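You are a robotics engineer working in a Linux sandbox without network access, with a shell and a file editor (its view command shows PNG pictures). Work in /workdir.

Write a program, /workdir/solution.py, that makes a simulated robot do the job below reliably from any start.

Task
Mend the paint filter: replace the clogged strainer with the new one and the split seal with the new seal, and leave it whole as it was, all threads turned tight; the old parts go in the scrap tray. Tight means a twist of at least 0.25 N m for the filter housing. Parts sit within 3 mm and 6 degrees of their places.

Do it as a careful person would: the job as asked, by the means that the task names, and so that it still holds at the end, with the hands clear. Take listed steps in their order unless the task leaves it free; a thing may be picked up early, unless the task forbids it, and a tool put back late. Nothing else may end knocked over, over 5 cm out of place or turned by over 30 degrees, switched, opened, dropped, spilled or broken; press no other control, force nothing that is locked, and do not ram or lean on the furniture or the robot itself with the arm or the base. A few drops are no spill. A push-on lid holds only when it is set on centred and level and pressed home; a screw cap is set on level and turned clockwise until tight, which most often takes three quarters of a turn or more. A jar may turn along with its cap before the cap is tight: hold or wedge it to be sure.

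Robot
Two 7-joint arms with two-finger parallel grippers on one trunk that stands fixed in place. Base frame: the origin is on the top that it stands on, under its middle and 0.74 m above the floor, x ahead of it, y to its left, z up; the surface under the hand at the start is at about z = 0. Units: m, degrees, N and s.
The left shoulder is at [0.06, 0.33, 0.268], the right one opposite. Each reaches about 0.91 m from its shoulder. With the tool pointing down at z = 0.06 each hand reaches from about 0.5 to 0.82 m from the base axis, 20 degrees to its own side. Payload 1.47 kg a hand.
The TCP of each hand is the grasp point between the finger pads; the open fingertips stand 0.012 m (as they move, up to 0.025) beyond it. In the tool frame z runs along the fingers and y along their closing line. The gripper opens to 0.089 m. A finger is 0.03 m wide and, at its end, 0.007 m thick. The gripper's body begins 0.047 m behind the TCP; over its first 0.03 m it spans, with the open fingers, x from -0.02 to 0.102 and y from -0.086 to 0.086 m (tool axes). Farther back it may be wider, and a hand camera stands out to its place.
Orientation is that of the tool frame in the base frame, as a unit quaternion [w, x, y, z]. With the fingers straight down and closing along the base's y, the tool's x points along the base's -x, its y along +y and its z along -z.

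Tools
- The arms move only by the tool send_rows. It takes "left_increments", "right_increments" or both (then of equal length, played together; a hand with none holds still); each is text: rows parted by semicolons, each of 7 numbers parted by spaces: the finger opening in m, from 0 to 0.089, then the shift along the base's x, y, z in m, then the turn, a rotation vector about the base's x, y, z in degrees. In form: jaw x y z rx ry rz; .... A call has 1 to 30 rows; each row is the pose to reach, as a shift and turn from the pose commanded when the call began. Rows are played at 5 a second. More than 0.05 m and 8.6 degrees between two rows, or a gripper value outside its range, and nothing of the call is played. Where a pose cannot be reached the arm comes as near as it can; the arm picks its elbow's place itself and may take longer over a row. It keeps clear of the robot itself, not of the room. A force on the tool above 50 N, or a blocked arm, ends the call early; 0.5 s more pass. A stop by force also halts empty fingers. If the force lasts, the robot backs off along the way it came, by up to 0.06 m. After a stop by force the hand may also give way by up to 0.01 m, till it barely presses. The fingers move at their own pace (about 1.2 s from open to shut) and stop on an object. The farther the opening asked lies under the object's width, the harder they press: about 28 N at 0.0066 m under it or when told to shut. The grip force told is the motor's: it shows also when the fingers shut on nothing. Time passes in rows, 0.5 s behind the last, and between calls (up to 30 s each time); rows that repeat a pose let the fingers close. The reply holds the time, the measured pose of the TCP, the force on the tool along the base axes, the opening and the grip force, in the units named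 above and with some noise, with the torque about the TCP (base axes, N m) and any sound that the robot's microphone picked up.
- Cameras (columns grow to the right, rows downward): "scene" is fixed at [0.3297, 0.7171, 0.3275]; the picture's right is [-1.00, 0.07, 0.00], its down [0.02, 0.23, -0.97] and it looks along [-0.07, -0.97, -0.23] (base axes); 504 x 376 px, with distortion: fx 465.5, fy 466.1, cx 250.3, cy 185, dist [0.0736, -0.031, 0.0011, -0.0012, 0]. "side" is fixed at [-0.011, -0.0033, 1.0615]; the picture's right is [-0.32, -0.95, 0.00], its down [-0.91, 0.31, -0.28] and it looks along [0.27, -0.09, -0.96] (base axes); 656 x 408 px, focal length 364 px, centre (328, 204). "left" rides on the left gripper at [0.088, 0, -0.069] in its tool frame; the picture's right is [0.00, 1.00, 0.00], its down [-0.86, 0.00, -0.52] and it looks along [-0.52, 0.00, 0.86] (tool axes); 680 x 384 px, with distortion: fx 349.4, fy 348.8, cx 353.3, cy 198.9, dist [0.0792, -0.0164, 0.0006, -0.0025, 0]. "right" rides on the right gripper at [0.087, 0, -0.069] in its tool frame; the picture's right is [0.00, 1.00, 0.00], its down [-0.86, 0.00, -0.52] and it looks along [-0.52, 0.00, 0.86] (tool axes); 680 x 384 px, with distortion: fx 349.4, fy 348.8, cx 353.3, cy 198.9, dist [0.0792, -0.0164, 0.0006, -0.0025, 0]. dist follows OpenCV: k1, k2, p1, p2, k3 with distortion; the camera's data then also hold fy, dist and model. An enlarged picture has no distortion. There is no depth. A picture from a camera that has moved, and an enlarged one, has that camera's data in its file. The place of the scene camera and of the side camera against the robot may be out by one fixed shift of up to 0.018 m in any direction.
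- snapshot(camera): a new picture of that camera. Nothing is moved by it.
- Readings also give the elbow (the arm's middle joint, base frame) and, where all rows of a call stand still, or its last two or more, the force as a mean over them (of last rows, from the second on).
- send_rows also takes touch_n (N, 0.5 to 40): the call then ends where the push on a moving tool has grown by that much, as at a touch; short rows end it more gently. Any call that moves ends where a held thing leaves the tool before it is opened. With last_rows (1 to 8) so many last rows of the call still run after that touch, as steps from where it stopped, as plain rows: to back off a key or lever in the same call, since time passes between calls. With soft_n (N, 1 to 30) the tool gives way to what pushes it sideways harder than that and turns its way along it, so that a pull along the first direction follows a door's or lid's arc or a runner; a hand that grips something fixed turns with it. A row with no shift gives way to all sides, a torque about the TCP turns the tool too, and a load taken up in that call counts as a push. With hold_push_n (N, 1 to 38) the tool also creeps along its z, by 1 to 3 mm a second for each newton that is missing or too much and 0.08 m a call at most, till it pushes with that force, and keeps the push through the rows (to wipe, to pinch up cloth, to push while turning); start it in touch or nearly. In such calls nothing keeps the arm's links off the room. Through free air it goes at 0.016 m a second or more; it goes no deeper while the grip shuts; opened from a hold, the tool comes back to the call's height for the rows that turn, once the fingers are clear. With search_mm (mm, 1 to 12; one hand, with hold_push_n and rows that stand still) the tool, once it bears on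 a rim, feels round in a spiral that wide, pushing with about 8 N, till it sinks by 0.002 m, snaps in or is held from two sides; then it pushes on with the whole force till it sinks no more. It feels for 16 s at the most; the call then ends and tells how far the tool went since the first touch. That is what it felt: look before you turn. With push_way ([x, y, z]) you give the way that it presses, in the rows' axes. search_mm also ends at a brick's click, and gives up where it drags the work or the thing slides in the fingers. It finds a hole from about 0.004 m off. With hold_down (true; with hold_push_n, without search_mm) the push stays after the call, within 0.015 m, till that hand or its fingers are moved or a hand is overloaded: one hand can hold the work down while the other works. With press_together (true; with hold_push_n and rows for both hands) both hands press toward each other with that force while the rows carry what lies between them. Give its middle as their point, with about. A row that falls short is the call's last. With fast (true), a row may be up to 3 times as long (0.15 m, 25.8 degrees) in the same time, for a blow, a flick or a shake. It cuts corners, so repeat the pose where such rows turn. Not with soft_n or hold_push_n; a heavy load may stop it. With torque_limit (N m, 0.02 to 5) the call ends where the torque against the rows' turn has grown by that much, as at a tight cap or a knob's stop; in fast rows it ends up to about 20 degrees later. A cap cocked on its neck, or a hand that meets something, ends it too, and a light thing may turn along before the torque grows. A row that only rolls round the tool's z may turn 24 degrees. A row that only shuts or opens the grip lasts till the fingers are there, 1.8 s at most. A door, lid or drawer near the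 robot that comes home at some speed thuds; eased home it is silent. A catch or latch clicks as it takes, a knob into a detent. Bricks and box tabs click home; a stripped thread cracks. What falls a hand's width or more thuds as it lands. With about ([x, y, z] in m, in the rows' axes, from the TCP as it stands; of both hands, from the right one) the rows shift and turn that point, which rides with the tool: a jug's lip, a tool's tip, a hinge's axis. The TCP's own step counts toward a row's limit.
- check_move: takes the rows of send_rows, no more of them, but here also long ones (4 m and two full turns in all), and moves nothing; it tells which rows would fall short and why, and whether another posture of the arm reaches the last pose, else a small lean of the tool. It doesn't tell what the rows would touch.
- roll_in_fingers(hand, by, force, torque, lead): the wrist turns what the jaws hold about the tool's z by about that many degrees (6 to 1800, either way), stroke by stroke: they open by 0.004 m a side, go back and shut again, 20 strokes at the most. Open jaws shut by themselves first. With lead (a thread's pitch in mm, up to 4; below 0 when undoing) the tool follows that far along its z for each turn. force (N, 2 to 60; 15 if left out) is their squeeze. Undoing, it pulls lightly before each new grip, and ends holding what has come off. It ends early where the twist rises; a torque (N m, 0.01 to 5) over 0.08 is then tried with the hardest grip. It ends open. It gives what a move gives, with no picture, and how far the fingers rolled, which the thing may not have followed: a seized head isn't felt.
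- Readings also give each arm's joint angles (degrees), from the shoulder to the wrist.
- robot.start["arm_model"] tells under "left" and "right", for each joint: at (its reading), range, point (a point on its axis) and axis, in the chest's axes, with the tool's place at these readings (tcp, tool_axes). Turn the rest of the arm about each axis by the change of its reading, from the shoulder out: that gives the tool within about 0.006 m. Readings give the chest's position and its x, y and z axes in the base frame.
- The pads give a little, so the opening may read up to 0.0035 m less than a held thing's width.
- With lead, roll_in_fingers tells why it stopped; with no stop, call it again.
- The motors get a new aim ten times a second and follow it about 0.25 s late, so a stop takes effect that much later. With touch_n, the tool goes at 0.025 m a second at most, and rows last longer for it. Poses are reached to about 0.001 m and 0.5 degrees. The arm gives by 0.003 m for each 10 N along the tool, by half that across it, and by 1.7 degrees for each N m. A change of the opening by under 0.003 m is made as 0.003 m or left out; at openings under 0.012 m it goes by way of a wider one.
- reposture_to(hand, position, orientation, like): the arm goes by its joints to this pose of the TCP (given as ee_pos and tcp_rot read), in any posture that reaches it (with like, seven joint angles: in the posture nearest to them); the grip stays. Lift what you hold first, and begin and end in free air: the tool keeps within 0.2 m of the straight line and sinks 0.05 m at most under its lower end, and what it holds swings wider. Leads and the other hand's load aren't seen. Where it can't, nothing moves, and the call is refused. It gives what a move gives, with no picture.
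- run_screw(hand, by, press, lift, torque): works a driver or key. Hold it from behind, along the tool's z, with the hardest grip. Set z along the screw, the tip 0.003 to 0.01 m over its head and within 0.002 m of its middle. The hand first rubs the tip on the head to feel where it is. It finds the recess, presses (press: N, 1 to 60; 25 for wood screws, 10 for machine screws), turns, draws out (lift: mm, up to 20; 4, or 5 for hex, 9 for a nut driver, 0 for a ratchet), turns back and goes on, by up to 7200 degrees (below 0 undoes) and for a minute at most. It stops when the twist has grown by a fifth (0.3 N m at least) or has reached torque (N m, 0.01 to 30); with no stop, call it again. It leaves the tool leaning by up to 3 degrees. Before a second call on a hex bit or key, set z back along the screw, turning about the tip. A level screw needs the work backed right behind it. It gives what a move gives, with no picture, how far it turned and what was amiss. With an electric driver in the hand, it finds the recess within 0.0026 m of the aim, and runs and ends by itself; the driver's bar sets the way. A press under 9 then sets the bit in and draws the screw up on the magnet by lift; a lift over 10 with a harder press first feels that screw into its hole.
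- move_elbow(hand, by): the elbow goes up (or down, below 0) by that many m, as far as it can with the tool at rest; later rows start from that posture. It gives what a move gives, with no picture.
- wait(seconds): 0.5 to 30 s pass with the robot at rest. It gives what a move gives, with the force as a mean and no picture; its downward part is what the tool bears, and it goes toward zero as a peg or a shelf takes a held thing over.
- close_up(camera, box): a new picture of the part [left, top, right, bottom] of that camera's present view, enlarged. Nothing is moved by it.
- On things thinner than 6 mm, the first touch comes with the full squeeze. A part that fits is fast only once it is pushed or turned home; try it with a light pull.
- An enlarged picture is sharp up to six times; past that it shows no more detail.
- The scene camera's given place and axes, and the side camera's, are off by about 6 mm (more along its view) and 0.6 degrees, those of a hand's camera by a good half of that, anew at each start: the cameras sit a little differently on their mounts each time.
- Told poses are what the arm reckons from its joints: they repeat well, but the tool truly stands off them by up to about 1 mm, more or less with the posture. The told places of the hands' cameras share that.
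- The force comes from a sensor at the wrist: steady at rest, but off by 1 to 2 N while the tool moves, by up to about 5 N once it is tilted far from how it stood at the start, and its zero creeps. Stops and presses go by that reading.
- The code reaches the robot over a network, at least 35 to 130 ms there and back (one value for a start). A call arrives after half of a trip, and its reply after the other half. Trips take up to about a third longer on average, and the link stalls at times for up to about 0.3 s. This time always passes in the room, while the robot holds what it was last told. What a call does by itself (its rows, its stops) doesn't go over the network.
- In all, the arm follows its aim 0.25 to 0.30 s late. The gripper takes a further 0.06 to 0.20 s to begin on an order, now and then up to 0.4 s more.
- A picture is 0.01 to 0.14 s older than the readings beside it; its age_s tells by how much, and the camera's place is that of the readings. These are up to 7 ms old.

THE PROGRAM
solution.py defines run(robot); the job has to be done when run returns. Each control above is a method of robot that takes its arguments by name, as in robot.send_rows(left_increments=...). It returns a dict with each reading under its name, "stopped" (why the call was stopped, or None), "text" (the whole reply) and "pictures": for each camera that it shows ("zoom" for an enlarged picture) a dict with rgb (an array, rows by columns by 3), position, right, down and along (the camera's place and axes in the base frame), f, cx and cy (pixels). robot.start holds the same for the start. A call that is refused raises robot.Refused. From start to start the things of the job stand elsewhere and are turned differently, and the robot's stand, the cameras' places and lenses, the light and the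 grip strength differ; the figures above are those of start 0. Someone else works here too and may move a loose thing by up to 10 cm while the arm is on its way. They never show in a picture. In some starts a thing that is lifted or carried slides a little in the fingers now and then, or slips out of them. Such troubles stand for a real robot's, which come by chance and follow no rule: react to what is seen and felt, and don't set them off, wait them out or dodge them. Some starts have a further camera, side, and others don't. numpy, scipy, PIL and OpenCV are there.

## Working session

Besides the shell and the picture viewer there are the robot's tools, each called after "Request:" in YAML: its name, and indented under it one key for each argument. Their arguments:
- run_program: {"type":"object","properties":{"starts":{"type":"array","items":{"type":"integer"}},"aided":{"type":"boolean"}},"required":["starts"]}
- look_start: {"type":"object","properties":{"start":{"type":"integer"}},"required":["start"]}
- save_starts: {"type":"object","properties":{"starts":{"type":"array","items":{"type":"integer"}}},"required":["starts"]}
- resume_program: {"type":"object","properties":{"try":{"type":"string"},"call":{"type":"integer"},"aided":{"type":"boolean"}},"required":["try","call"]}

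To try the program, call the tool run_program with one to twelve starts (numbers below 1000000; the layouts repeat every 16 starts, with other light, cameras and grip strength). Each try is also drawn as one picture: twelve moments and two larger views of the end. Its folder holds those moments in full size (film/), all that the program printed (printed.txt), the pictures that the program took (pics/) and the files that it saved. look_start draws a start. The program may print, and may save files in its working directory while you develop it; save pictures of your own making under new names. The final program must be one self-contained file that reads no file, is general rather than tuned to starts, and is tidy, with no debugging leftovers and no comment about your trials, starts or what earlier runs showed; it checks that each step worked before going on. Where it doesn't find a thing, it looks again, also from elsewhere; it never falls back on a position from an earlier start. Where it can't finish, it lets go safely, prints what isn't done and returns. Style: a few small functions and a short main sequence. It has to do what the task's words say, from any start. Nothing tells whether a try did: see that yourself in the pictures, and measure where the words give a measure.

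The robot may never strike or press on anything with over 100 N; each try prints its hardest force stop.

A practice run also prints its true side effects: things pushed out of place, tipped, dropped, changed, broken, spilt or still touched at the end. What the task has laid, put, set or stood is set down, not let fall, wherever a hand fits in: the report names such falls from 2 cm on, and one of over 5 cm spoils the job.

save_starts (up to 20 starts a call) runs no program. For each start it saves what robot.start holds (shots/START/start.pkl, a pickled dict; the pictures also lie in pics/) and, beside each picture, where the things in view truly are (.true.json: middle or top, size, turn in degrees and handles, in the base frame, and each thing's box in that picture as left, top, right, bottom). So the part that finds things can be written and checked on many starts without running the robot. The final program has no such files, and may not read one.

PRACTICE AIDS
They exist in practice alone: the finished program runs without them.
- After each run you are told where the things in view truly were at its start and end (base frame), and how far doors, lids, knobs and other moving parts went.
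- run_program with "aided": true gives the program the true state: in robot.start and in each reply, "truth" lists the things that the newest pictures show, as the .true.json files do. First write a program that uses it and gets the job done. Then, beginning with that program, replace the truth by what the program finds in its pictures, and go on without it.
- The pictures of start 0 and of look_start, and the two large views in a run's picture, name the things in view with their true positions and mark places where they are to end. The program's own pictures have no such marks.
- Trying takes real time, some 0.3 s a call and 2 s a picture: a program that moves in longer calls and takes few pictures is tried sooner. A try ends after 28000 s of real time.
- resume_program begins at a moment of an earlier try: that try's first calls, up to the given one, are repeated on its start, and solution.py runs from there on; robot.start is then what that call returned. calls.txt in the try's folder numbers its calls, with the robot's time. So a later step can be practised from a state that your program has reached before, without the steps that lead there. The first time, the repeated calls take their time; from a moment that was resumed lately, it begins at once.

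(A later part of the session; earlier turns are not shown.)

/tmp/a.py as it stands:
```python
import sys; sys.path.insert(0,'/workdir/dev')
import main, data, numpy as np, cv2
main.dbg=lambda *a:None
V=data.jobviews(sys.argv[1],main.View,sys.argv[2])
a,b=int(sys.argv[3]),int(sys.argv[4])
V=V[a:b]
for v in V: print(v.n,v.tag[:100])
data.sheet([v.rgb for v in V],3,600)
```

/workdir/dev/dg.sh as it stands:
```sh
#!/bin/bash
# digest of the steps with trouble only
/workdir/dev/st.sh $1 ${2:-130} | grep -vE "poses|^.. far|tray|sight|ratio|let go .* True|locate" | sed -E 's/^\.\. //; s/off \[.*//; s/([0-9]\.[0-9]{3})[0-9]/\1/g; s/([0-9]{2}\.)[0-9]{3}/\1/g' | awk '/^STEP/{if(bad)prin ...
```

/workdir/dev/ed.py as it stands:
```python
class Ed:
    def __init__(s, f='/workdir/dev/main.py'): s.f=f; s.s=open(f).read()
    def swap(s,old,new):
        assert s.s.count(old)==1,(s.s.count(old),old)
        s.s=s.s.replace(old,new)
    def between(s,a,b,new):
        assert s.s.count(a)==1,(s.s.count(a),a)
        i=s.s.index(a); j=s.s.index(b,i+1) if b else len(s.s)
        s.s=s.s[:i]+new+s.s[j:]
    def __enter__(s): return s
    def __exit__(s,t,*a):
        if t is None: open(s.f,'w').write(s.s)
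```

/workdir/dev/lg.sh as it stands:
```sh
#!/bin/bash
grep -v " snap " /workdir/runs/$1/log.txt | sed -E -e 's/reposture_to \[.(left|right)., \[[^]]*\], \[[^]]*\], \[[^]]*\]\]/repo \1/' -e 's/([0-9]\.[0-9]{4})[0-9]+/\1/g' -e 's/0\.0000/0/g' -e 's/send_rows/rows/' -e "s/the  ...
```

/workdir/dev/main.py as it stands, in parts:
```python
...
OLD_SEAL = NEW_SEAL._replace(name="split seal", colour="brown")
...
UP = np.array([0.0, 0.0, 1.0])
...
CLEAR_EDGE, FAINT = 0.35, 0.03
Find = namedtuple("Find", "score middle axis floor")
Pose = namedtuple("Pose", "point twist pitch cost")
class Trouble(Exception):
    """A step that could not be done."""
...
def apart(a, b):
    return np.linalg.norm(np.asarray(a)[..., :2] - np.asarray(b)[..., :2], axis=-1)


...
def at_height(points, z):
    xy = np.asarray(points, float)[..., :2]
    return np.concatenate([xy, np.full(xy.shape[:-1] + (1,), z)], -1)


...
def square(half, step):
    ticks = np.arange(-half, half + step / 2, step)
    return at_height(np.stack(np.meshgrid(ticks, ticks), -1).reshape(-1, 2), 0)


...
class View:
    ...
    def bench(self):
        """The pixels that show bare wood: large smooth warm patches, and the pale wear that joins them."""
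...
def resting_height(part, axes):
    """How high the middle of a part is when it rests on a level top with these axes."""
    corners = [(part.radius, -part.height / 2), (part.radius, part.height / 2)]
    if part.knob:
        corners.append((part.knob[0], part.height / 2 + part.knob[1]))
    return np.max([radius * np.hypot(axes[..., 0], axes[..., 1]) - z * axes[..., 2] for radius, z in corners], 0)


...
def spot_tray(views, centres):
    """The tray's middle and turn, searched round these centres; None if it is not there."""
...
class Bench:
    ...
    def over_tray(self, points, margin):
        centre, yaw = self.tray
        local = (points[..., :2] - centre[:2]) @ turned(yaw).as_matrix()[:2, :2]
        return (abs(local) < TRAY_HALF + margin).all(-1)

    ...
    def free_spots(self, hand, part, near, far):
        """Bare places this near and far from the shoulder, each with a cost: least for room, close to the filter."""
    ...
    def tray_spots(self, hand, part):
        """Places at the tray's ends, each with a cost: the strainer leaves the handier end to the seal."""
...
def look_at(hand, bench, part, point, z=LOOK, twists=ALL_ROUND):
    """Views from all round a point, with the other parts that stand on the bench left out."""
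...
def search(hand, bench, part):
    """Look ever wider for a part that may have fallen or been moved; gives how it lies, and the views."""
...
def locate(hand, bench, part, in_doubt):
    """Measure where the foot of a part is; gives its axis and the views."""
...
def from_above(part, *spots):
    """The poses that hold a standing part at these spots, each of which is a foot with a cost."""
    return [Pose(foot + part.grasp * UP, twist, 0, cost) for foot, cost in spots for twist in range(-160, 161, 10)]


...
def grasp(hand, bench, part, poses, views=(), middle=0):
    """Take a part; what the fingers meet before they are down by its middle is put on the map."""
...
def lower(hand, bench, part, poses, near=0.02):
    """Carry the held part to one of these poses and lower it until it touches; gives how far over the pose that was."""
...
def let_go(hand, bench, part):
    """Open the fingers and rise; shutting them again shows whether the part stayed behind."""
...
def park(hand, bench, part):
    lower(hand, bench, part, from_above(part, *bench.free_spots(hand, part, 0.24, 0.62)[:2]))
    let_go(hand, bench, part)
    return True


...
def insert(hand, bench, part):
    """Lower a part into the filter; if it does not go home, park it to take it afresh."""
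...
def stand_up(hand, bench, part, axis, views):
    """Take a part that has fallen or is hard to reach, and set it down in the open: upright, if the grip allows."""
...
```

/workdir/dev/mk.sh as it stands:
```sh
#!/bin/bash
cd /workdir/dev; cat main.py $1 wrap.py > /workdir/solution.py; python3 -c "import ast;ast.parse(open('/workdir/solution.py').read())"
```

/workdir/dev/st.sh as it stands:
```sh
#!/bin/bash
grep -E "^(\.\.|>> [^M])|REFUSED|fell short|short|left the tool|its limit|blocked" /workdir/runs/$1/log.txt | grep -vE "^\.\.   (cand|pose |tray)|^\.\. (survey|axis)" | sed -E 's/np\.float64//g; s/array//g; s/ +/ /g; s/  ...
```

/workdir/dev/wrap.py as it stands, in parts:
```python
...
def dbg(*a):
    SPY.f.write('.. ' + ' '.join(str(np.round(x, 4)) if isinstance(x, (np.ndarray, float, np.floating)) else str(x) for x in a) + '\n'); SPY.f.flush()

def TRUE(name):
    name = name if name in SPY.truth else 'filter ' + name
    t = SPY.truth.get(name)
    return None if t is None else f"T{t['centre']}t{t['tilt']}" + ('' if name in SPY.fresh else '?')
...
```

View /workdir/runs/026_start85/film.png

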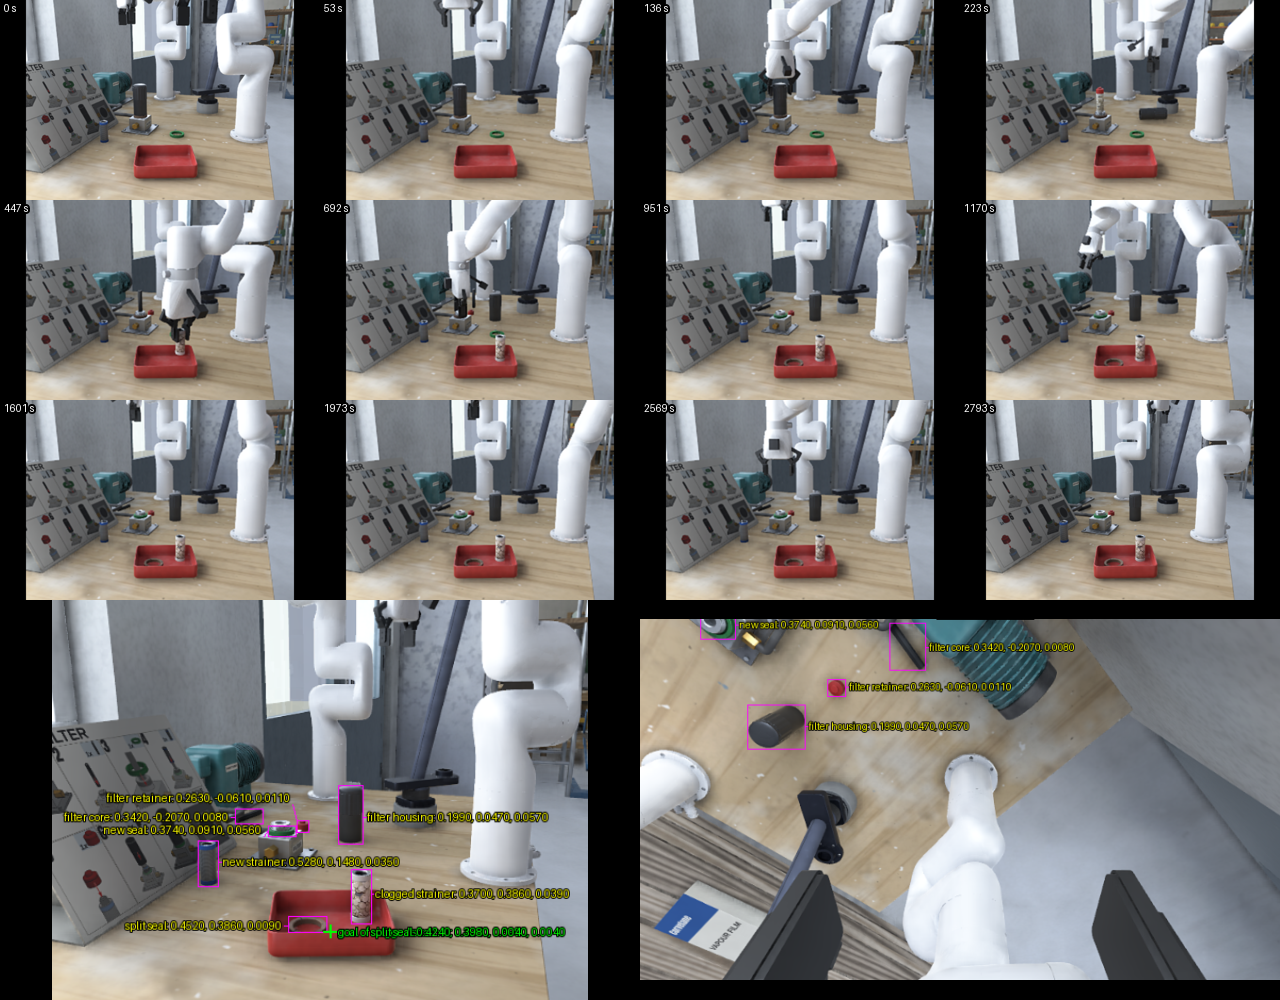

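```bash
cd /workdir/runs && ls 026_start80 | grep -v pkl; for r in *; do [ -f $r/log.txt ] && awk -v r=$r '/INJECTED/{inj=1;next} /^.. slipped/{if(!inj)print r,$0; inj=0}' $r/log.txt; done | cut -c1-90; sed -n '/^#69[0-9]/,/^#707/p' 026_start80/log.txt | sed -E 's/ q=\[[^]]*\]//; s/0\.00000/0/g' | grep -v -E "snap|reposture|cand|pose " | cut -c1-230 | head -20
```

```text
calls.txt
film
film.png
log.txt
pics
printed.txt
solution.py
019_start49 .. slipped housing [0.5693 0.0501 0.2688]
019_start49 .. slipped core [ 0.4596 -0.1105  0.2916]
019_start49 .. slipped core [ 0.4599 -0.1095  0.1764]
020_start52 .. slipped core [0.2192 0.1256 0.0966]
023_start76 .. slipped new seal [ 0.2993 -0.1669  0.0873]
026_start80 .. slipped split seal [0.1941 0.0701 0.1424]
026_start82 .. slipped housing [ 0.2559 -0.0096  0.0855]
026_start82 .. slipped core [ 0.1922 -0.0861  0.253 ]
026_start82 .. slipped core [0.3606 0.0588 0.2907]
026_start82 .. slipped new strainer [ 0.1999 -0.1101  0.264 ]
026_start84 .. slipped core [ 0.2596 -0.1101  0.1265]
..   ratio 0.8468 10.9006 0.0051
.. far split seal 0.22 [1.14 0.03 0.07 0.09 0.  ] [0.1939 0.0702 0.0045] T[0.195, 0.069, 0.009]t180
.. near split seal 1.1388 [0.1939 0.0702 0.0045] 0.0 0.0 T[0.195, 0.069, 0.009]t180
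..   poses split seal 33 [(-30, 0, 6.613), (-40, 0, 6.808), (60, 0, 6.91)]
#700 t=1398.3 send_rows ['0.06100 -0.00036 0.00003 0.00010 -0.16211 0.00385 -0.04856 /2'] p=[0.1932, 0.0698, 0.2198] F=[0.4, -0.5, -0.4] Tz=0.01 gap=0.0607 g=0.0 
#701 t=1404.5 send_rows ['0.06100 0.00074 0.00043 -0.13853 -0.16211 0.00385 -0.04856 /28', 6] p=[0.1943, 0.071, 0.0817] F=[0.3, -0.1, 0.0] Tz=0.01 gap=0.0607 g=0.0 
#702 t=1407.4 send_rows ['0.06100 -0.00036 -0.00077 -0.04990 0.32398 -0.00770 0.03055 /11', 6] p=[0.1935, 0.07, 0.0319] F=[0.0, 0.0, 0.0] Tz=0.02 gap=0.0607 g=0.0 
#703 t=1409.2 send_rows ['0.06100 0.00044 0.00023 -0.00810 -0.16199 0.00385 0.03055 /6', 6] p=[0.1948, 0.0697, 0.0245] F=[0.5, 0.7, 2.7] Tz=0.01 gap=0.0612 g=0.6 
#704 t=1411.1 send_rows ['0 0 0 0 0 0 0 /3'] p=[0.1953, 0.069, 0.0257] F=[2.6, 1.4, 4.5] Tz=-0.04 gap=0.0547 g=27.5 
.. grasp split seal True off [ 1.3616 -1.2288  1.9   ] F [-1.5053 -2.4915 -4.5273]
.. slipped split seal [0.1941 0.0701 0.1424]
#706 t=1415.5 send_rows ['0.06100 0 0 0 0 0 0 /3'] p=[0.1939, 0.07, 0.1422] F=[0.6, -0.1, -0.8] Tz=0.01 gap=0.0607 g=0.0 heard: thud
#707 t=1417.9 send_rows ['0.06100 0 0 0.07780 0.09454 0.56540 0.27563 /9'] p=[0.194, 0.0703, 0.2204] F=[0.6, -0.1, -0.4] Tz=0.0 gap=0.0607 g=0.0 
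```

```bash
cd /workdir/dev && python3 - <<'E'
from ed import Ed
with Ed() as e:
    e.swap("""        if find.score > part.sure:
            return find, views
        finds.append(find)
    find = max(finds, key=lambda find: find.score / 2 ** sum(apart(find.middle, guess) < 0.03 for guess in bench.guesses))
    if find.score < FAINT or len(bench.guesses) > 4:
""","""        if find.score > part.sure:
            bench.feet[part] = at_height(find.middle, find.floor)
            return find, views
        finds.append(find)
    find = max(finds, key=lambda find: find.score / (0.04 + apart(find.middle, last) ** 2)
               / 2 ** sum(apart(find.middle, guess) < 0.03 for guess in bench.guesses))
    if find.score < FAINT or len(bench.guesses) > 5:
""")
    e.between("def locate(", "def from_above(", '''def locate(hand, bench, part):
    """Measure a part where it was left, or else search for it; gives how it lies, and the views."""
    foot, views = bench.feet[part], ()
    if apart(foot, bench.axis) > 0.005:
        views = look_at(hand, bench, part, foot, twists=(-120, 0, 120))
        foot = spot(views, part, foot + square(0.02, 0.004))
        dbg('locate', part.name, 'guess', bench.feet[part], foot, len(views), TRUE(part.name))
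        if foot is None:
            return search(hand, bench, part)
    bench.feet[part] = foot
    return Find(np.inf, foot + part.height / 2 * UP, UP, foot[2]), views


''')
    e.between("def scrap(", "def insert(", '''def in_tray(hand, bench, part):
    """Look for the tray again, and tell whether it is round the part."""
    centre, _ = bench.tray
    bench.tray = spot_tray(look_at(hand, bench, None, centre, twists=(-120, 0, 120)), centre + square(0.13, 0.01))
    dbg('tray', bench.tray, TRUE('scrap tray'))
    if bench.tray is None:
        raise Trouble("the tray was not found")
    return bench.over_tray(bench.feet[part], -0.012)


def scrap(hand, bench, part):
    """Set an old part down on the tray's floor; if something higher is met, park it to try afresh."""
    if lower(hand, bench, part, from_above(part, *bench.tray_spots(hand, part))) < 0.018:
        let_go(hand, bench, part)
    else:
        park(hand, bench, part)
    return in_tray(hand, bench, part)


''')
    e.swap('''def stand_up(hand, bench, part, axis, views):
    """Take a part that has fallen or is hard to reach, and set it down in the open: upright, if the grip allows."""
    middle = bench.feet[part] + axis * part.height / 2
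''','''def stand_up(hand, bench, part, middle, axis, views):
    """Take a part that has fallen or is hard to reach, and set it down elsewhere: upright, if the grip allows."""
''')
    e.swap('''    lower(hand, bench, part, [Pose(at_height(spot, height), twist, pitch, cost)
                              for spot, cost in bench.free_spots(hand, part, 0.38, 0.58)[::3] for twist in (-90, -65, 65, 90)])
''','''    spots = [(spot, cost + 0.5 * (apart(spot, middle) < 0.08)) for spot, cost in bench.free_spots(hand, part, 0.38, 0.58)[::3]]
    lower(hand, bench, part, [Pose(at_height(spot, height), twist, pitch, cost) for spot, cost in spots for twist in (-90, -65, 65, 90)])
''')
    e.between("            axis, views = locate(", "        except Slipped:\n            bench.feet", '''            (score, middle, axis, _), views = (search if attempt else locate)(hand, bench, part)
            rests = score > part.sure and middle[2] < resting_height(part, axis) + 0.012
            if put is scrap and rests and (part is OLD_SEAL or attempt > 4) and in_tray(hand, bench, part):
                return
            if axis is not UP or not 0.215 < apart(middle, hand.base) < 0.69:
                stand_up(hand, bench, part, middle, axis, views)
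            elif grasp(hand, bench, part, from_above(part, (middle - part.height / 2 * UP, 0)), views) and put(hand, bench, part):
                return
''')
E
./mk.sh slipper.py; sed -n '/^def move/,/^def withdraw/p' main.py
```

```text
def move(hand, bench, part, put):
    """Take a part and put it somewhere, starting afresh whenever it was missed, lost or misplaced."""
    for attempt in range(14):
        try:
            (score, middle, axis, _), views = (search if attempt else locate)(hand, bench, part)
            rests = score > part.sure and middle[2] < resting_height(part, axis) + 0.012
            if put is scrap and rests and (part is OLD_SEAL or attempt > 4) and in_tray(hand, bench, part):
                return
            if axis is not UP or not 0.215 < apart(middle, hand.base) < 0.69:
                stand_up(hand, bench, part, middle, axis, views)
            elif grasp(hand, bench, part, from_above(part, (middle - part.height / 2 * UP, 0)), views) and put(hand, bench, part):
                return
        except Slipped:
            bench.feet[part] = at_height(hand.position, 0)
            dbg('slipped', part.name, hand.position)
        hand.fingers(opening(part))
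    raise Trouble(f"the {part.name} could not be put in its place")


def withdraw(hand):
```

Request:
run_program:
  starts: [86,87,88,89,90,91]
  aided: true

```text
start 86: the program ran to its end; ended at 1358 s after 811 calls; force stops 0; side effects: pf bowl on the floor; picture: runs/027_start86/film.png
truly, at the start (base frame, m): new seal middle [0.166, -0.197, 0.005], turned -152.0 degrees; new strainer middle [0.362, -0.073, 0.035], turned -121.0 degrees; filter housing middle [0.25, -0.22, 0.117], turned -90.0 degrees; split seal middle [0.25, -0.22, 0.056], turned -90.0 degrees; scrap tray top [0.16, 0.12, 0.004], turned -90.0 degrees; leaflet middle [0.533, -0.11, 0.133], turned -81.0 degrees; scrap tray middle [0.16, 0.12, 0.018], turned -90.0 degrees
truly, at the end (base frame, m): new seal middle [0.166, -0.197, 0.005], turned -152.0 degrees; new strainer middle [0.362, -0.073, 0.035], turned -121.0 degrees; filter retainer middle [0.249, -0.222, 0.152], turned -91.0 degrees; filter housing middle [-0.253, -0.13, -0.715], turned -131.0 degrees; clogged strainer middle [0.25, -0.221, 0.106], turned -91.0 degrees; split seal middle [0.25, -0.22, 0.056], turned -90.0 degrees; scrap tray top [0.16, 0.12, 0.004], turned -90.0 degrees; scrap tray middle [0.16, 0.12, 0.018], turned -90.0 degrees
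Stopped: the housing was not found. Not done: take off the housing, park the retainer, scrap the clogged strainer, park the core, scrap the split seal, insert the new seal, insert the core, insert the new strainer, insert the retainer, screw on the housing

start 87: the program ran to its end; ended at 1401 s after 655 calls; force stops 2, the hardest at 54 N; side effects: pf old seal was dropped, not set down; picture: runs/027_start87/film.png
truly, at the start (base frame, m): new seal middle [0.37, 0.21, 0.005], turned -18.0 degrees; new strainer middle [0.466, 0.002, 0.035], turned 56.0 degrees; filter housing middle [0.375, 0.092, 0.117], turned -135.0 degrees; split seal middle [0.375, 0.092, 0.056], turned -135.0 degrees; scrap tray top [0.551, 0.396, 0.004], turned -135.0 degrees
truly, at the end (base frame, m): new seal middle [0.374, 0.092, 0.056], turned 150.0 degrees; new strainer middle [0.376, 0.092, 0.106], turned 57.0 degrees; filter housing middle [0.375, 0.092, 0.117], turned -31.0 degrees; clogged strainer middle [0.565, 0.444, 0.039], turned 34.0 degrees; split seal middle [0.527, 0.372, 0.009], turned 164.0 degrees; scrap tray top [0.551, 0.396, 0.004], turned -135.0 degrees

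start 88: the program ran to its end; ended at 2142 s after 1144 calls; force stops 1, the hardest at 50 N; side effects: pf old seal was dropped, not set down; picture: runs/027_start88/film.png
truly, at the start (base frame, m): new seal middle [0.45, 0.015, 0.005], turned -160.0 degrees; new strainer middle [0.423, 0.266, 0.035], turned 136.0 degrees; filter housing middle [0.375, 0.092, 0.117], turned -135.0 degrees; split seal middle [0.375, 0.092, 0.056], turned -135.0 degrees; scrap tray top [0.541, 0.207, 0.004], turned -31.0 degrees; scrap tray middle [0.541, 0.207, 0.018], turned -31.0 degrees
truly, at the end (base frame, m): 
Stopped: the retainer could not be put in its place. Not done: insert the retainer, screw on the housing

start 89: the program ran to its end; ended at 1807 s after 843 calls; force stops 0; side effects: none; picture: runs/027_start89/film.png
truly, at the start (base frame, m): new seal middle [0.409, 0.12, 0.005], turned -58.0 degrees; new strainer middle [0.451, 0.044, 0.035], turned -110.0 degrees; filter housing middle [0.52, 0.05, 0.117], turned 0.0 degrees; split seal middle [0.52, 0.05, 0.056], turned 0.0 degrees; scrap tray top [0.18, -0.04, 0.004], turned 0.0 degrees; leaflet middle [0.402, 0.332, 0.133], turned -3.0 degrees; scrap tray middle [0.18, -0.04, 0.018], turned 0.0 degrees
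truly, at the end (base frame, m): new seal middle [0.521, 0.05, 0.056], turned -27.0 degrees; new strainer middle [0.519, 0.05, 0.106], turned -53.0 degrees; filter retainer middle [0.519, 0.051, 0.152], turned 68.0 degrees; filter housing middle [0.52, 0.05, 0.117], turned -164.0 degrees; clogged strainer middle [0.134, -0.006, 0.039], turned -15.0 degrees; split seal middle [0.21, -0.043, 0.009], turned -17.0 degrees; scrap tray top [0.175, -0.04, 0.004], turned -2.0 degrees

start 90: the program ran to its end; ended at 1352 s after 600 calls; force stops 0; side effects: pf old seal was dropped, not set down; pf old mesh was dropped, not set down; picture: runs/027_start90/film.png
truly, at the start (base frame, m): new seal middle [0.219, -0.035, 0.005], turned 63.0 degrees; new strainer middle [0.319, -0.189, 0.035], turned 66.0 degrees; filter housing middle [0.25, -0.22, 0.117], turned -90.0 degrees; split seal middle [0.25, -0.22, 0.056], turned -90.0 degrees; scrap tray top [0.16, 0.12, 0.004], turned -90.0 degrees; leaflet middle [0.509, -0.142, 0.133], turned -85.0 degrees
truly, at the end (base frame, m): new seal middle [0.249, -0.22, 0.056], turned 159.0 degrees; new strainer middle [0.249, -0.22, 0.106], turned -81.0 degrees; filter housing middle [0.25, -0.22, 0.117], turned -51.0 degrees; clogged strainer middle [0.193, 0.162, 0.039], turned 163.0 degrees; split seal middle [0.16, 0.086, 0.009], turned 159.0 degrees; scrap tray top [0.16, 0.12, 0.004], turned -90.0 degrees; leaflet middle [0.511, -0.14, 0.133], turned -86.0 degrees

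start 91: the program ran to its end; ended at 3249 s after 2223 calls; force stops 0; side effects: none; picture: runs/027_start91/film.png
truly, at the start (base frame, m): new seal middle [0.382, 0.05, 0.005], turned 55.0 degrees; new strainer middle [0.376, -0.23, 0.035], turned 21.0 degrees; filter housing middle [0.403, -0.12, 0.117], turned -45.0 degrees; split seal middle [0.403, -0.12, 0.056], turned -45.0 degrees; scrap tray top [0.214, -0.035, 0.004], turned -59.0 degrees; leaflet middle [0.465, 0.2, 0.133], turned -50.0 degrees; scrap tray middle [0.214, -0.035, 0.018], turned -59.0 degrees
truly, at the end (base frame, m): filter core middle [0.403, -0.121, 0.104], turned -45.0 degrees; new seal middle [0.382, 0.05, 0.005], turned 55.0 degrees; new strainer middle [0.376, -0.23, 0.035], turned 21.0 degrees; filter retainer middle [0.125, 0.282, 0.012], turned 105.0 degrees; filter housing middle [0.258, -0.23, 0.057], turned 37.0 degrees; clogged strainer middle [0.402, -0.121, 0.106], turned -35.0 degrees; split seal middle [0.403, -0.12, 0.056], turned -45.0 degrees; scrap tray top [0.214, -0.035, 0.004], turned -59.0 degrees; scrap tray middle [0.214, -0.035, 0.018], turned -59.0 degrees; leaflet middle [0.465, 0.2, 0.133], turned -50.0 degrees
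Stopped: the retainer was not found. Not done: park the retainer, scrap the clogged strainer, park the core, scrap the split seal, insert the new seal, insert the core, insert the new strainer, insert the retainer, screw on the housing
```

```bash
cd /workdir; for s in 87 88 90; do echo == $s; dev/dg.sh 027_start$s | grep -v reposture; done; echo == 91; dev/dg.sh 027_start91 | grep -v reposture | head -40; echo == 86;  dev/dg.sh 027_start86 | head -3; grep -h "its limit" runs/027_*/log.txt | sed -E 's/ q=\[[^]]*\]//; s/0\.00000/0/g' | cut -c1-330
```

```text
== 87
STEP core park G
INJECTED [0.319 0.329 0.202]
near core 1.05 [0.320 0.327 0.047 ] 0.0 0.0 T[0.32, 0.328, 0.048]t0 G
STEP split seal scrap G
INJECTED [0.525 0.372 0.223]
near split seal 1.197 [0.527 0.371 0.004] 0.0 0.0 T[0.527, 0.372, 0.009]t0
STEP new seal insert
grasp new seal False 
near new seal 1.295 [0.451 0.232 0.004] 0.0 0.0 T[0.451, 0.233, 0.005]t0 G
INJECTED [0.415 0.167 0.224 ]
near new seal 1.295 [0.422 0.201 0.004] 0.0 0.0 T[0.445, 0.219, 0.205]t0? G
STEP core insert G
INJECTED [0.351 0.197 0.290]
near core 0.703 [0.280 0.262 0.008] 89. -11. T[0.28, 0.262, 0.008]t90 G
tip core 74 0.069 0.007
near core 1.047 [ 0.222 -0.174 0.047 ] 0.0 0.0 T[0.22, -0.173, 0.048]t180 G
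searched core [ 0.435 -1.407 -0.3 ]
STEP new strainer insert G
INJECTED [0.375 0.092 0.264 ]
near new strainer 0.429 [0.375 0.091 0.106 ] 0.0 0.0 T[0.374, 0.092, 0.106]t0 G
STEP retainer insert G
INJECTED [0.375 0.091 0.197]
near retainer 0.901 [0.377 0.091 0.149 ] 0.0 0.0 T[0.376, 0.092, 0.152]t0 G
STEP housing screw_on G
INJECTED [0.375 0.092 0.26 ]
near housing 0.486 [0.376 0.092 0.119] 0.0 0.0 T[0.375, 0.092, 0.121]t0 G
searched housing [-0.464 1.692 3.7 ]
#612 t=1209.8 send_rows ['0.0000 0.0000 0.0000 0.1310 0.0877 -0.2401 -0.2267 /15'] p=[0.374, 0.096, 0.164] F=[0.1, -1.0, -
#613 t=1212.0 repo left p=[0.373, 0.109, 0.171] F=[0.5, 2.8, -1.0] Tz=0.03 gap=0.048 g=25.2 stopped (left hand): the force on t
#614 t=1213.1 repo left p=[0.373, 0.130, 0.195] F=[0.5, 2.4, 4.5] Tz=0.01 gap=0.021 g=2.3 stopped (left hand): the held thing l
near housing 0.458 [0.374 0.092 0.119] 0.0 0.0 T[0.375, 0.092, 0.121]t0 G G
tight 1114.0 True
== 88
STEP housing take_off G
INJECTED [0.375 0.092 0.242]
near housing 0.407 [0.374 0.092 0.119] 0.0 0.0 T[0.375, 0.092, 0.121]t0 G
STEP retainer park G
INJECTED [0.28 0.230 0.154]
near retainer 0.968 [0.228 0.184 0.008 ] 0.0 0.0 T[0.229, 0.185, 0.011]t0 G
STEP clogged strainer scrap G
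INJECTED [0.429 0.133 0.264]
near clogged strainer 0.388 [0.527 0.025 0.018 ] 88. 47. T[0.528, 0.023, 0.013]t90
grasp clogged strainer False 
near clogged strainer 0.397 [0.527 0.025 0.018] 88. 47. T[0.528, 0.023, 0.013]t90
grasp clogged strainer False 
near clogged strainer 0.377 [0.527 0.025 0.018] 87. 48. T[0.528, 0.023, 0.013]t90
grasp clogged strainer False 
near clogged strainer 0.382 [0.527 0.025 0.018] 87. 47. T[0.528, 0.023, 0.013]t90
grasp clogged strainer False 
near clogged strainer 0.379 [0.528 0.025 0.017] 87. 48. T[0.528, 0.023, 0.013]t90 G
tip clogged strainer 77 0.062 0.003
near clogged strainer 0.599 [ 0.285 -0.153 0.035 ] 0.0 0.0 T[0.285, -0.153, 0.035]t0 G
STEP split seal scrap G
INJECTED [0.509 0.228 0.213]
near split seal 0.764 [0.509 0.227 0.004] 0.0 0.0 T[0.51, 0.228, 0.009]t0
STEP new seal insert G
INJECTED [0.381 0.085 0.223]
near new seal 1.234 [ 0.529 -0.096 0.004] 0.0 0.0 T[0.519, -0.097, 0.015]t155?
grasp new seal False 
near new seal 1.233 [ 0.529 -0.096 0.004] 0.0 0.0 T[0.519, -0.097, 0.015]t155? G
STEP core insert
near core 0.711 [ 0.206 -0.127 0.009] 88. 18. T[0.206, -0.128, 0.008]t90? G
tip core 76 0.068 0.002
INJECTED [0.455 0.419 0.29 ]
near core 0.718 [0.435 0.437 0.010] 87. -77. T[0.206, -0.128, 0.008]t90? G
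tip core 78 0.067 0.002
near core 1.041 [ 0.286 -0.151 0.047 ] 0.0 0.0 T[0.206, -0.128, 0.008]t90? G
STEP retainer insert G
INJECTED [0.280 0.229 0.167]
near retainer 0.932 [0.210 0.055 0.008 ] 0.0 0.0 T[0.281, 0.229, 0.011]t0?
grasp retainer False 
near retainer 0.948 [0.210 0.055 0.008 ] 0.0 0.0 T[0.281, 0.229, 0.011]t0?
grasp retainer False 
near retainer 0.955 [0.210 0.055 0.008 ] 0.0 0.0 T[0.281, 0.229, 0.011]t0?
grasp retainer False 
near retainer 0.931 [0.210 0.055 0.008 ] 0.0 0.0 T[0.281, 0.229, 0.011]t0?
grasp retainer False 
near retainer 0.946 [0.210 0.054 0.008 ] 0.0 0.0 T[0.281, 0.229, 0.011]t0?
#932 t=1752.5 send_rows ['0.0440 0.0005 -0.0005 -0.0440 -0.0000 -0.0000 0.1356 /10', 6] p=[0.210, 0.054, 0.060] F=[0.1, 
grasp retainer False 
near retainer 0.948 [0.210 0.054 0.008 ] 0.0 0.0 T[0.281, 0.229, 0.011]t0?
grasp retainer False 
near retainer 0.944 [0.210 0.055 0.008 ] 0.0 0.0 T[0.281, 0.229, 0.011]t0?
grasp retainer False 
near retainer 0.932 [0.210 0.054 0.008 ] 0.0 0.0 T[0.281, 0.229, 0.011]t0?
grasp retainer False 
near retainer 0.943 [0.210 0.054 0.008 ] 0.0 0.0 T[0.281, 0.229, 0.011]t0?
grasp retainer False 
near retainer 0.945 [0.210 0.054 0.008 ] 0.0 0.0 T[0.281, 0.229, 0.011]t0?
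grasp retainer False 
near retainer 0.940 [0.210 0.054 0.008 ] 0.0 0.0 T[0.281, 0.229, 0.011]t0?
grasp retainer False 
near retainer 0.912 [0.210 0.054 0.008 ] 0.0 0.0 T[0.281, 0.229, 0.011]t0?
grasp retainer False 
near retainer 0.925 [0.210 0.055 0.008 ] 0.0 0.0 T[0.281, 0.229, 0.011]t0?
grasp retainer False 
>> Stopped: the retainer could not be put in its place. Not done: insert the retainer, screw on the housing
== 90
STEP retainer park G
INJECTED [0.48 0.188 0.097]
near retainer 1.018 [0.471 0.283 0.008 ] 0.0 0.0 T[0.472, 0.283, 0.011]t0 G
STEP clogged strainer scrap G
INJECTED [0.192 0.162 0.264]
near clogged strainer 0.470 [0.192 0.162 0.035 ] 0.0 0.0 T[0.193, 0.162, 0.039]t0 G
tip clogged strainer -15 0.072 0.002
near clogged strainer 0.581 [0.540 0.293 0.035 ] 0.0 0.0 T[0.541, 0.293, 0.035]t0 G
STEP split seal scrap G
INJECTED [0.161 0.086 0.223]
near split seal 1.212 [0.16 0.085 0.004] 0.0 0.0 T[0.16, 0.086, 0.009]t0
STEP core insert G
INJECTED [0.291 0.188 0.289]
near core 1.078 [0.292 0.231 0.047 ] 0.0 0.0 T[0.294, 0.23, 0.048]t0 G
searched core [0.737 0.751 0.1 ]
STEP retainer insert G
INJECTED [ 0.249 -0.220 0.227 ]
near retainer 0.931 [ 0.248 -0.22 0.149 ] 0.0 0.0 T[0.249, -0.22, 0.152]t0 G
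STEP housing screw_on G
INJECTED [ 0.301 -0.003 0.289]
near housing 0.385 [0.290 0.102 0.028] 88. 108. T[0.291, 0.103, 0.025]t90 G
tip housing 88 0.077 0.004
near housing 0.479 [0.446 0.260 0.055 ] 0.0 0.0 T[0.447, 0.26, 0.057]t0 G G
tight 1242.0 True
== 91
STEP housing take_off G
INJECTED [ 0.350 -0.159 0.289]
near housing 0.472 [ 0.270 -0.327 0.028] 86. 97. T[0.271, -0.328, 0.025]t90 G
tip housing 71 0.080 0.004
near housing 0.349 [ 0.269 -0.190 0.055 ] 0.0 0.0 T[0.269, -0.191, 0.057]t0 G
STEP retainer park G
INJECTED [0.24 0.17 0.217]
near retainer 0.023 [ 0.265 -0.087 -0.009] 79. -60. T[0.174, 0.234, 0.013]t140?
near retainer 0.456 [0.124 0.282 0.016] 49. 141. T[0.125, 0.282, 0.012]t140?
grasp retainer False 
near retainer 0.021 [ 0.296 -0.073 0.014] 110. -42. T[0.125, 0.282, 0.012]t140?
near retainer 0.082 [ 0.140 -0.010 0.055] 72. -151. T[0.125, 0.282, 0.012]t140?
near retainer 0.020 [ 0.247 -0.107 0.015] 109. -58. T[0.125, 0.282, 0.012]t140?
near retainer 0.048 [0.205 0.042 0.053] 86. 113. T[0.125, 0.282, 0.012]t140?
near retainer 0.033 [0.264 0.001 0.014] 80. 32. T[0.125, 0.282, 0.012]t140?
near retainer 0.054 [ 0.196 -0.114 0.052] 83. -135. T[0.125, 0.282, 0.012]t140?
weak retainer 0.082 [ 0.140 -0.010 0.055]
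grasp retainer False 
near retainer 0.021 [ 0.292 -0.066 0.015] 75. -68. T[0.125, 0.282, 0.012]t140?
near retainer 0.082 [ 0.140 -0.010 0.057] 72. -151. T[0.125, 0.282, 0.012]t140?
near retainer 0.026 [ 0.296 -0.063 0.016] 156. -5.688 T[0.125, 0.282, 0.012]t140?
near retainer 0.021 [ 0.249 -0.110 0.014] 98. 122. T[0.125, 0.282, 0.012]t140?
near retainer 0.075 [ 0.157 -0.057 0.054] 92. -147. T[0.125, 0.282, 0.012]t140?
near retainer 0.032 [0.263 0.002 0.013] 80. 35. T[0.125, 0.282, 0.012]t140?
weak retainer 0.075 [ 0.157 -0.057 0.054]
grasp retainer False 
near retainer 0.020 [ 0.258 -0.099 0.015] 111. -58. T[0.125, 0.282, 0.012]t140?
near retainer 0.082 [ 0.140 -0.010 0.055] 71. -150. T[0.125, 0.282, 0.012]t140?
near retainer 0.049 [0.206 0.043 0.054] 80. 121. T[0.125, 0.282, 0.012]t140?
near retainer 0.022 [ 0.292 -0.070 -0.004] 77. -67. T[0.125, 0.282, 0.012]t140?
near retainer 0.021 [ 0.248 -0.110 0.015 ] 99. 118. T[0.125, 0.282, 0.012]t140?
near retainer 0.056 [ 0.196 -0.114 0.053] 89. -140. T[0.125, 0.282, 0.012]t140?
weak retainer 0.049 [0.206 0.043 0.054]
grasp retainer False 
near retainer 0.019 [ 0.264 -0.092 0.003] 76. -55. T[0.125, 0.282, 0.012]t140?
near retainer 0.026 [ 0.221 -0.116 0.056 ] 101. 122. T[0.125, 0.282, 0.012]t140?
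near retainer 0.082 [ 0.140 -0.010 0.056 ] 72. -151. T[0.125, 0.282, 0.012]t140?
near retainer 0.048 [0.205 0.042 0.053] 82. 113. T[0.125, 0.282, 0.012]t140?
near retainer 0.031 [ 0.298 -0.057 0.014] 75. 23. T[0.125, 0.282, 0.012]t140?
near retainer 0.570 [0.122 0.284 0.015] 139. -40. T[0.125, 0.282, 0.012]t140?
== 86
STEP housing take_off G
INJECTED [ 0.240 -0.070 0.184]
near housing 0.040 [ 0.431 -0.356 0.061] 137. -51. T[-0.253, -0.13, -0.715]t90
#612 t=1209.8 send_rows ['0 0 0 0.13140 0.08737 -0.24081 -0.22607 /15'] p=[0.3745, 0.096, 0.164] F=[0.1, -1.0, -1.0] Tz=0.04 gap=0.0488 g=24.6 stopped in row 4 (left hand): the force on the tool passed its limit at 50 N (the readings are from after the stop); the commanded pose is now the measured one
#613 t=1212.0 reposture_to ['left', [0.3000000000000004, 0.2500000000000009, 0.29000000000000004], [18.462724435941784, -45.68864001211213, 0.0, 144.10791828411055, 0.001776201270013679, 81.5825450760933, 130.02837598445876], [3.443312461188002e-17, 0.562335599715015, 0.8269091082417428, 5.0633579629702126e-17]] p=[0.3733, 0.109
#932 t=1752.5 send_rows ['0.04400 0.00015 -0.00015 -0.04490 -0 -0 0.13556 /10', 6] p=[0.2106, 0.0545, 0.0608] F=[0.1, 0.2, 0.2] Tz=0.0 gap=0.0441 g=0.1 stopped in row 6 (left hand): the force on the tool passed its limit at 50 N (the readings are from after the stop); the commanded pose is now the measured one
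```

```bash
cd /workdir && f() { sed -E 's/ q=\[[^]]*\]//; s/0\.00000/0/g; s/reposture_to \[.(left|right)., \[[^]]*\], \[[^]]*\], \[[^]]*\]\]/repo/; s/the force on the tool changed by as much as was asked.*/TOUCH/; s/stopped in //; s/\(left hand\)//' | grep -v -E "snap|cand|  pose |ratio" | cut -c1-200; }; sed -n '/^#603/,/^#615/p' runs/027_start87/log.txt | f; echo; grep -A300 "STEP retainer insert" runs/027_start88/log.txt | grep -E "poses|grasp" | sed -E 's/ +/ /g' | head -14 | cut -c1-140; echo; grep -A80 "STEP clogged" runs/027_start88/log.txt | grep -E "poses|grasp" | sed -E 's/ +/ /g'| cut -c1-140;  grep -B12 "^.. STEP core insert" runs/027_start88/log.txt | f | head -5; python3 /tmp/a.py 027_start88 'near retainer 0.932' 0 6 | tail -1
```

```text
#603 t=1173.3 send_rows ['0.06600 0.00061 -0.00043 -0.05790 0.32824 -0.15338 0.12140 /13', 6] p=[0.3764, 0.0917, 0.1619] F=[0.1, 0.5, 0.2] Tz=0.01 gap=0.0656 g=0.0 
#604 t=1174.9 send_rows ['0.06600 -0.00009 0.00027 -0.00710 -0.24508 0.07453 -0.36447 /5', 6] p=[0.3767, 0.0914, 0.1555] F=[0.2, 0.0, -0.1] Tz=0.01 gap=0.0656 g=0.0 
#605 t=1176.7 send_rows ['0 0 0 0 0 0 0 /3'] p=[0.3751, 0.0914, 0.1552] F=[-2.9, -0.9, 1.0] Tz=0.04 gap=0.05 g=28.1 
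.. grasp housing True off [-1.2142 -0.571   0.4   ] F [-0.7651 -2.9428 -0.987 ]
#606 t=1180.3 send_rows ['0 0 0 0.13480 0.32825 -0.15339 0.28338 /15'] p=[0.3762, 0.0918, 0.2903] F=[0.3, -0.4, -3.0] Tz=0.01 gap=0.0496 g=27.3 
..   poses housing 33 [(130, 0, 0.096), (120, 0, 0.096), (40, 0, 0.096)]
#607 t=1181.7 repo p=[0.375, 0.0922, 0.2902] F=[0.5, -0.2, -2.7] Tz=0.0 gap=0.0496 g=27.3 
#608 t=1187.1 send_rows ['0 0.00046 0.00021 -0.11420 -0.24081 -0.08737 -0.22607 /24', 4] p=[0.376, 0.0929, 0.1753] F=[0.6, -0.2, -2.4] Tz=0.01 gap=0.0496 g=27.7 
#609 t=1190.3 send_rows ['0 -0.00054 -0.00049 -0.02850 0.39855 0.25362 0.25984 /21', 3] p=[0.3749, 0.0924, 0.159] F=[0.5, -0.4, -2.2] Tz=0.01 gap=0.0496 g=27.4 row 14 : TOUCH
.. touch housing 4.2
#610 t=1207.5 send_rows ['0 0 0 0 0 0 0 /5', 6, 3] p=[0.375, 0.0941, 0.1585] F=[-1.9, -1.8, 2.6] Tz=0.01 gap=0.0496 g=26.4 the left tool went since the first touch: [0.0, 0.0018, -0.0005]
.. searched housing [-0.4647  1.6928  3.7   ]
#611 t=1208.6 send_rows ['0 0 0 -0.00970 0.74429 -0.54809 0.01475 /8', 3] p=[0.3749, 0.094, 0.1586] F=[1.2, -1.5, -2.0] Tz=-0.03 gap=0.0492 g=26.4 row 3 : TOUCH
.. touch housing [-0.5647  1.5928  3.8   ]
#612 t=1209.8 send_rows ['0 0 0 0.13140 0.08737 -0.24081 -0.22607 /15'] p=[0.3745, 0.096, 0.164] F=[0.1, -1.0, -1.0] Tz=0.04 gap=0.0488 g=24.6 row 4 : the force on the tool passed its limit at 50 N (t
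..   poses housing 66 [(130, 0, -0.086), (120, 0, -0.086), (140, 0, -0.086)]
#613 t=1212.0 repo p=[0.3733, 0.109, 0.1715] F=[0.5, 2.8, -1.0] Tz=0.03 gap=0.0488 g=25.2 stopped : the force on the tool passed its limit at 54 N (the readings are from after the stop); the commanded
#614 t=1213.1 repo p=[0.373, 0.1305, 0.1953] F=[0.5, 2.4, 4.5] Tz=0.01 gap=0.0212 g=2.3 stopped : the held thing left the tool; the commanded pose is now the measured one
.. slipped housing [0.373  0.1305 0.1953]
#615 t=1216.1 send_rows ['0.06600 0 0 0 0 0 0 /3'] p=[0.37, 0.1316, 0.1921] F=[0.4, -0.1, 0.2] Tz=0.01 gap=0.066 g=0.2 

.. poses retainer 33 [(-120, 0, 0.0), (-110, 0, 0.0), (-130, 0, 0.0)]
.. grasp retainer True off [0.1 0. 0.3] F [-0.1082 -0.1998 -0.4984]
.. poses retainer 33 [(150, 0, 1.016), (160, 0, 1.116), (140, 0, 1.316)]
.. grasp retainer False off [ 0.5224 -0.3915 6.9 ] F [ 1.0025 0.2751 -0.8059]
.. poses retainer 33 [(150, 0, 1.436), (160, 0, 1.478), (140, 0, 1.678)]
.. grasp retainer False off [ 0.4617 -1.0241 33.7 ] F [ 0.8021 0.0819 -1.4 ]
.. poses retainer 33 [(150, 0, 1.493), (160, 0, 1.532), (140, 0, 1.731)]
.. grasp retainer False off [-0.0696 -0.0677 6.5 ] F [ 0.9982 -0.0211 -1.1014]
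.. poses retainer 33 [(150, 0, 1.521), (160, 0, 1.532), (140, 0, 1.788)]
.. grasp retainer False off [ 0.8734 -1.0583 6.9 ] F [ 0.8045 0.3748 -1.0061]
.. poses retainer 33 [(150, 0, 1.521), (160, 0, 1.569), (140, 0, 1.788)]
.. grasp retainer False off [ 0.0508 -0.2528 33.8 ] F [ 0.2025 0.0949 -0.2 ]
.. poses retainer 33 [(150, 0, 1.523), (160, 0, 1.592), (140, 0, 1.792)]
.. grasp retainer False off [ 1.2171 -0.7474 6.5 ] F [ 1.1797 -0.3207 -2.0089]

.. poses clogged strainer 33 [(-150, 0, 0.211), (150, 0, 0.214), (30, 0, 0.217)]
.. grasp clogged strainer True off [-0.0382 0.5489 -0.5 ] F [-0.2129 -0.0757 -0.2982]
.. poses clogged strainer 198 [(130, 0, -0.091), (160, 0, -0.09), (150, 0, -0.089)]
.. poses clogged strainer 60 [(-97, -30, 6.82), (-96, -15, 6.85), (-96, -30, 6.875)]
.. grasp clogged strainer False off [ 0.5172 -0.6067 38.2755] F [ 0.0984 -0.0004 0.1741]
#601 t=1112.2 send_rows ['0 0 0 0 0 0 0 /3'] p=[0.5292, -0.0966, 0.024] F=[0.4, -0.2, 0.6] Tz=0.0 gap=0.0522 g=27.0 
.. grasp new seal True off [-0.2401 -0.1163  0.2   ] F [-0.0465 -0.4421 -0.602 ]
#602 t=1117.0 send_rows ['0 0 0 0.19980 -0.14533 -0.21096 0.25896 /21'] p=[0.5296, -0.0971, 0.2232] F=[0.4, -0.1, 0.0] Tz=-0.01 gap=0.0522 g=27.2 
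..   poses new seal 33 [(-130, 0, 0.032), (120, 0, 0.034), (50, 0, 0.036)]
#603 t=1119.5 repo p=[0.3744, 0.0922, 0.2242] F=[0.3, -0.3, 0.0] Tz=-0.01 gap=0.0522 g=27.5 
825 near retainer 0.9324 [0.2107 0.055  0.008 ] 0.0 0.0 T[0.281, 0.229, 0.011]t0?
```

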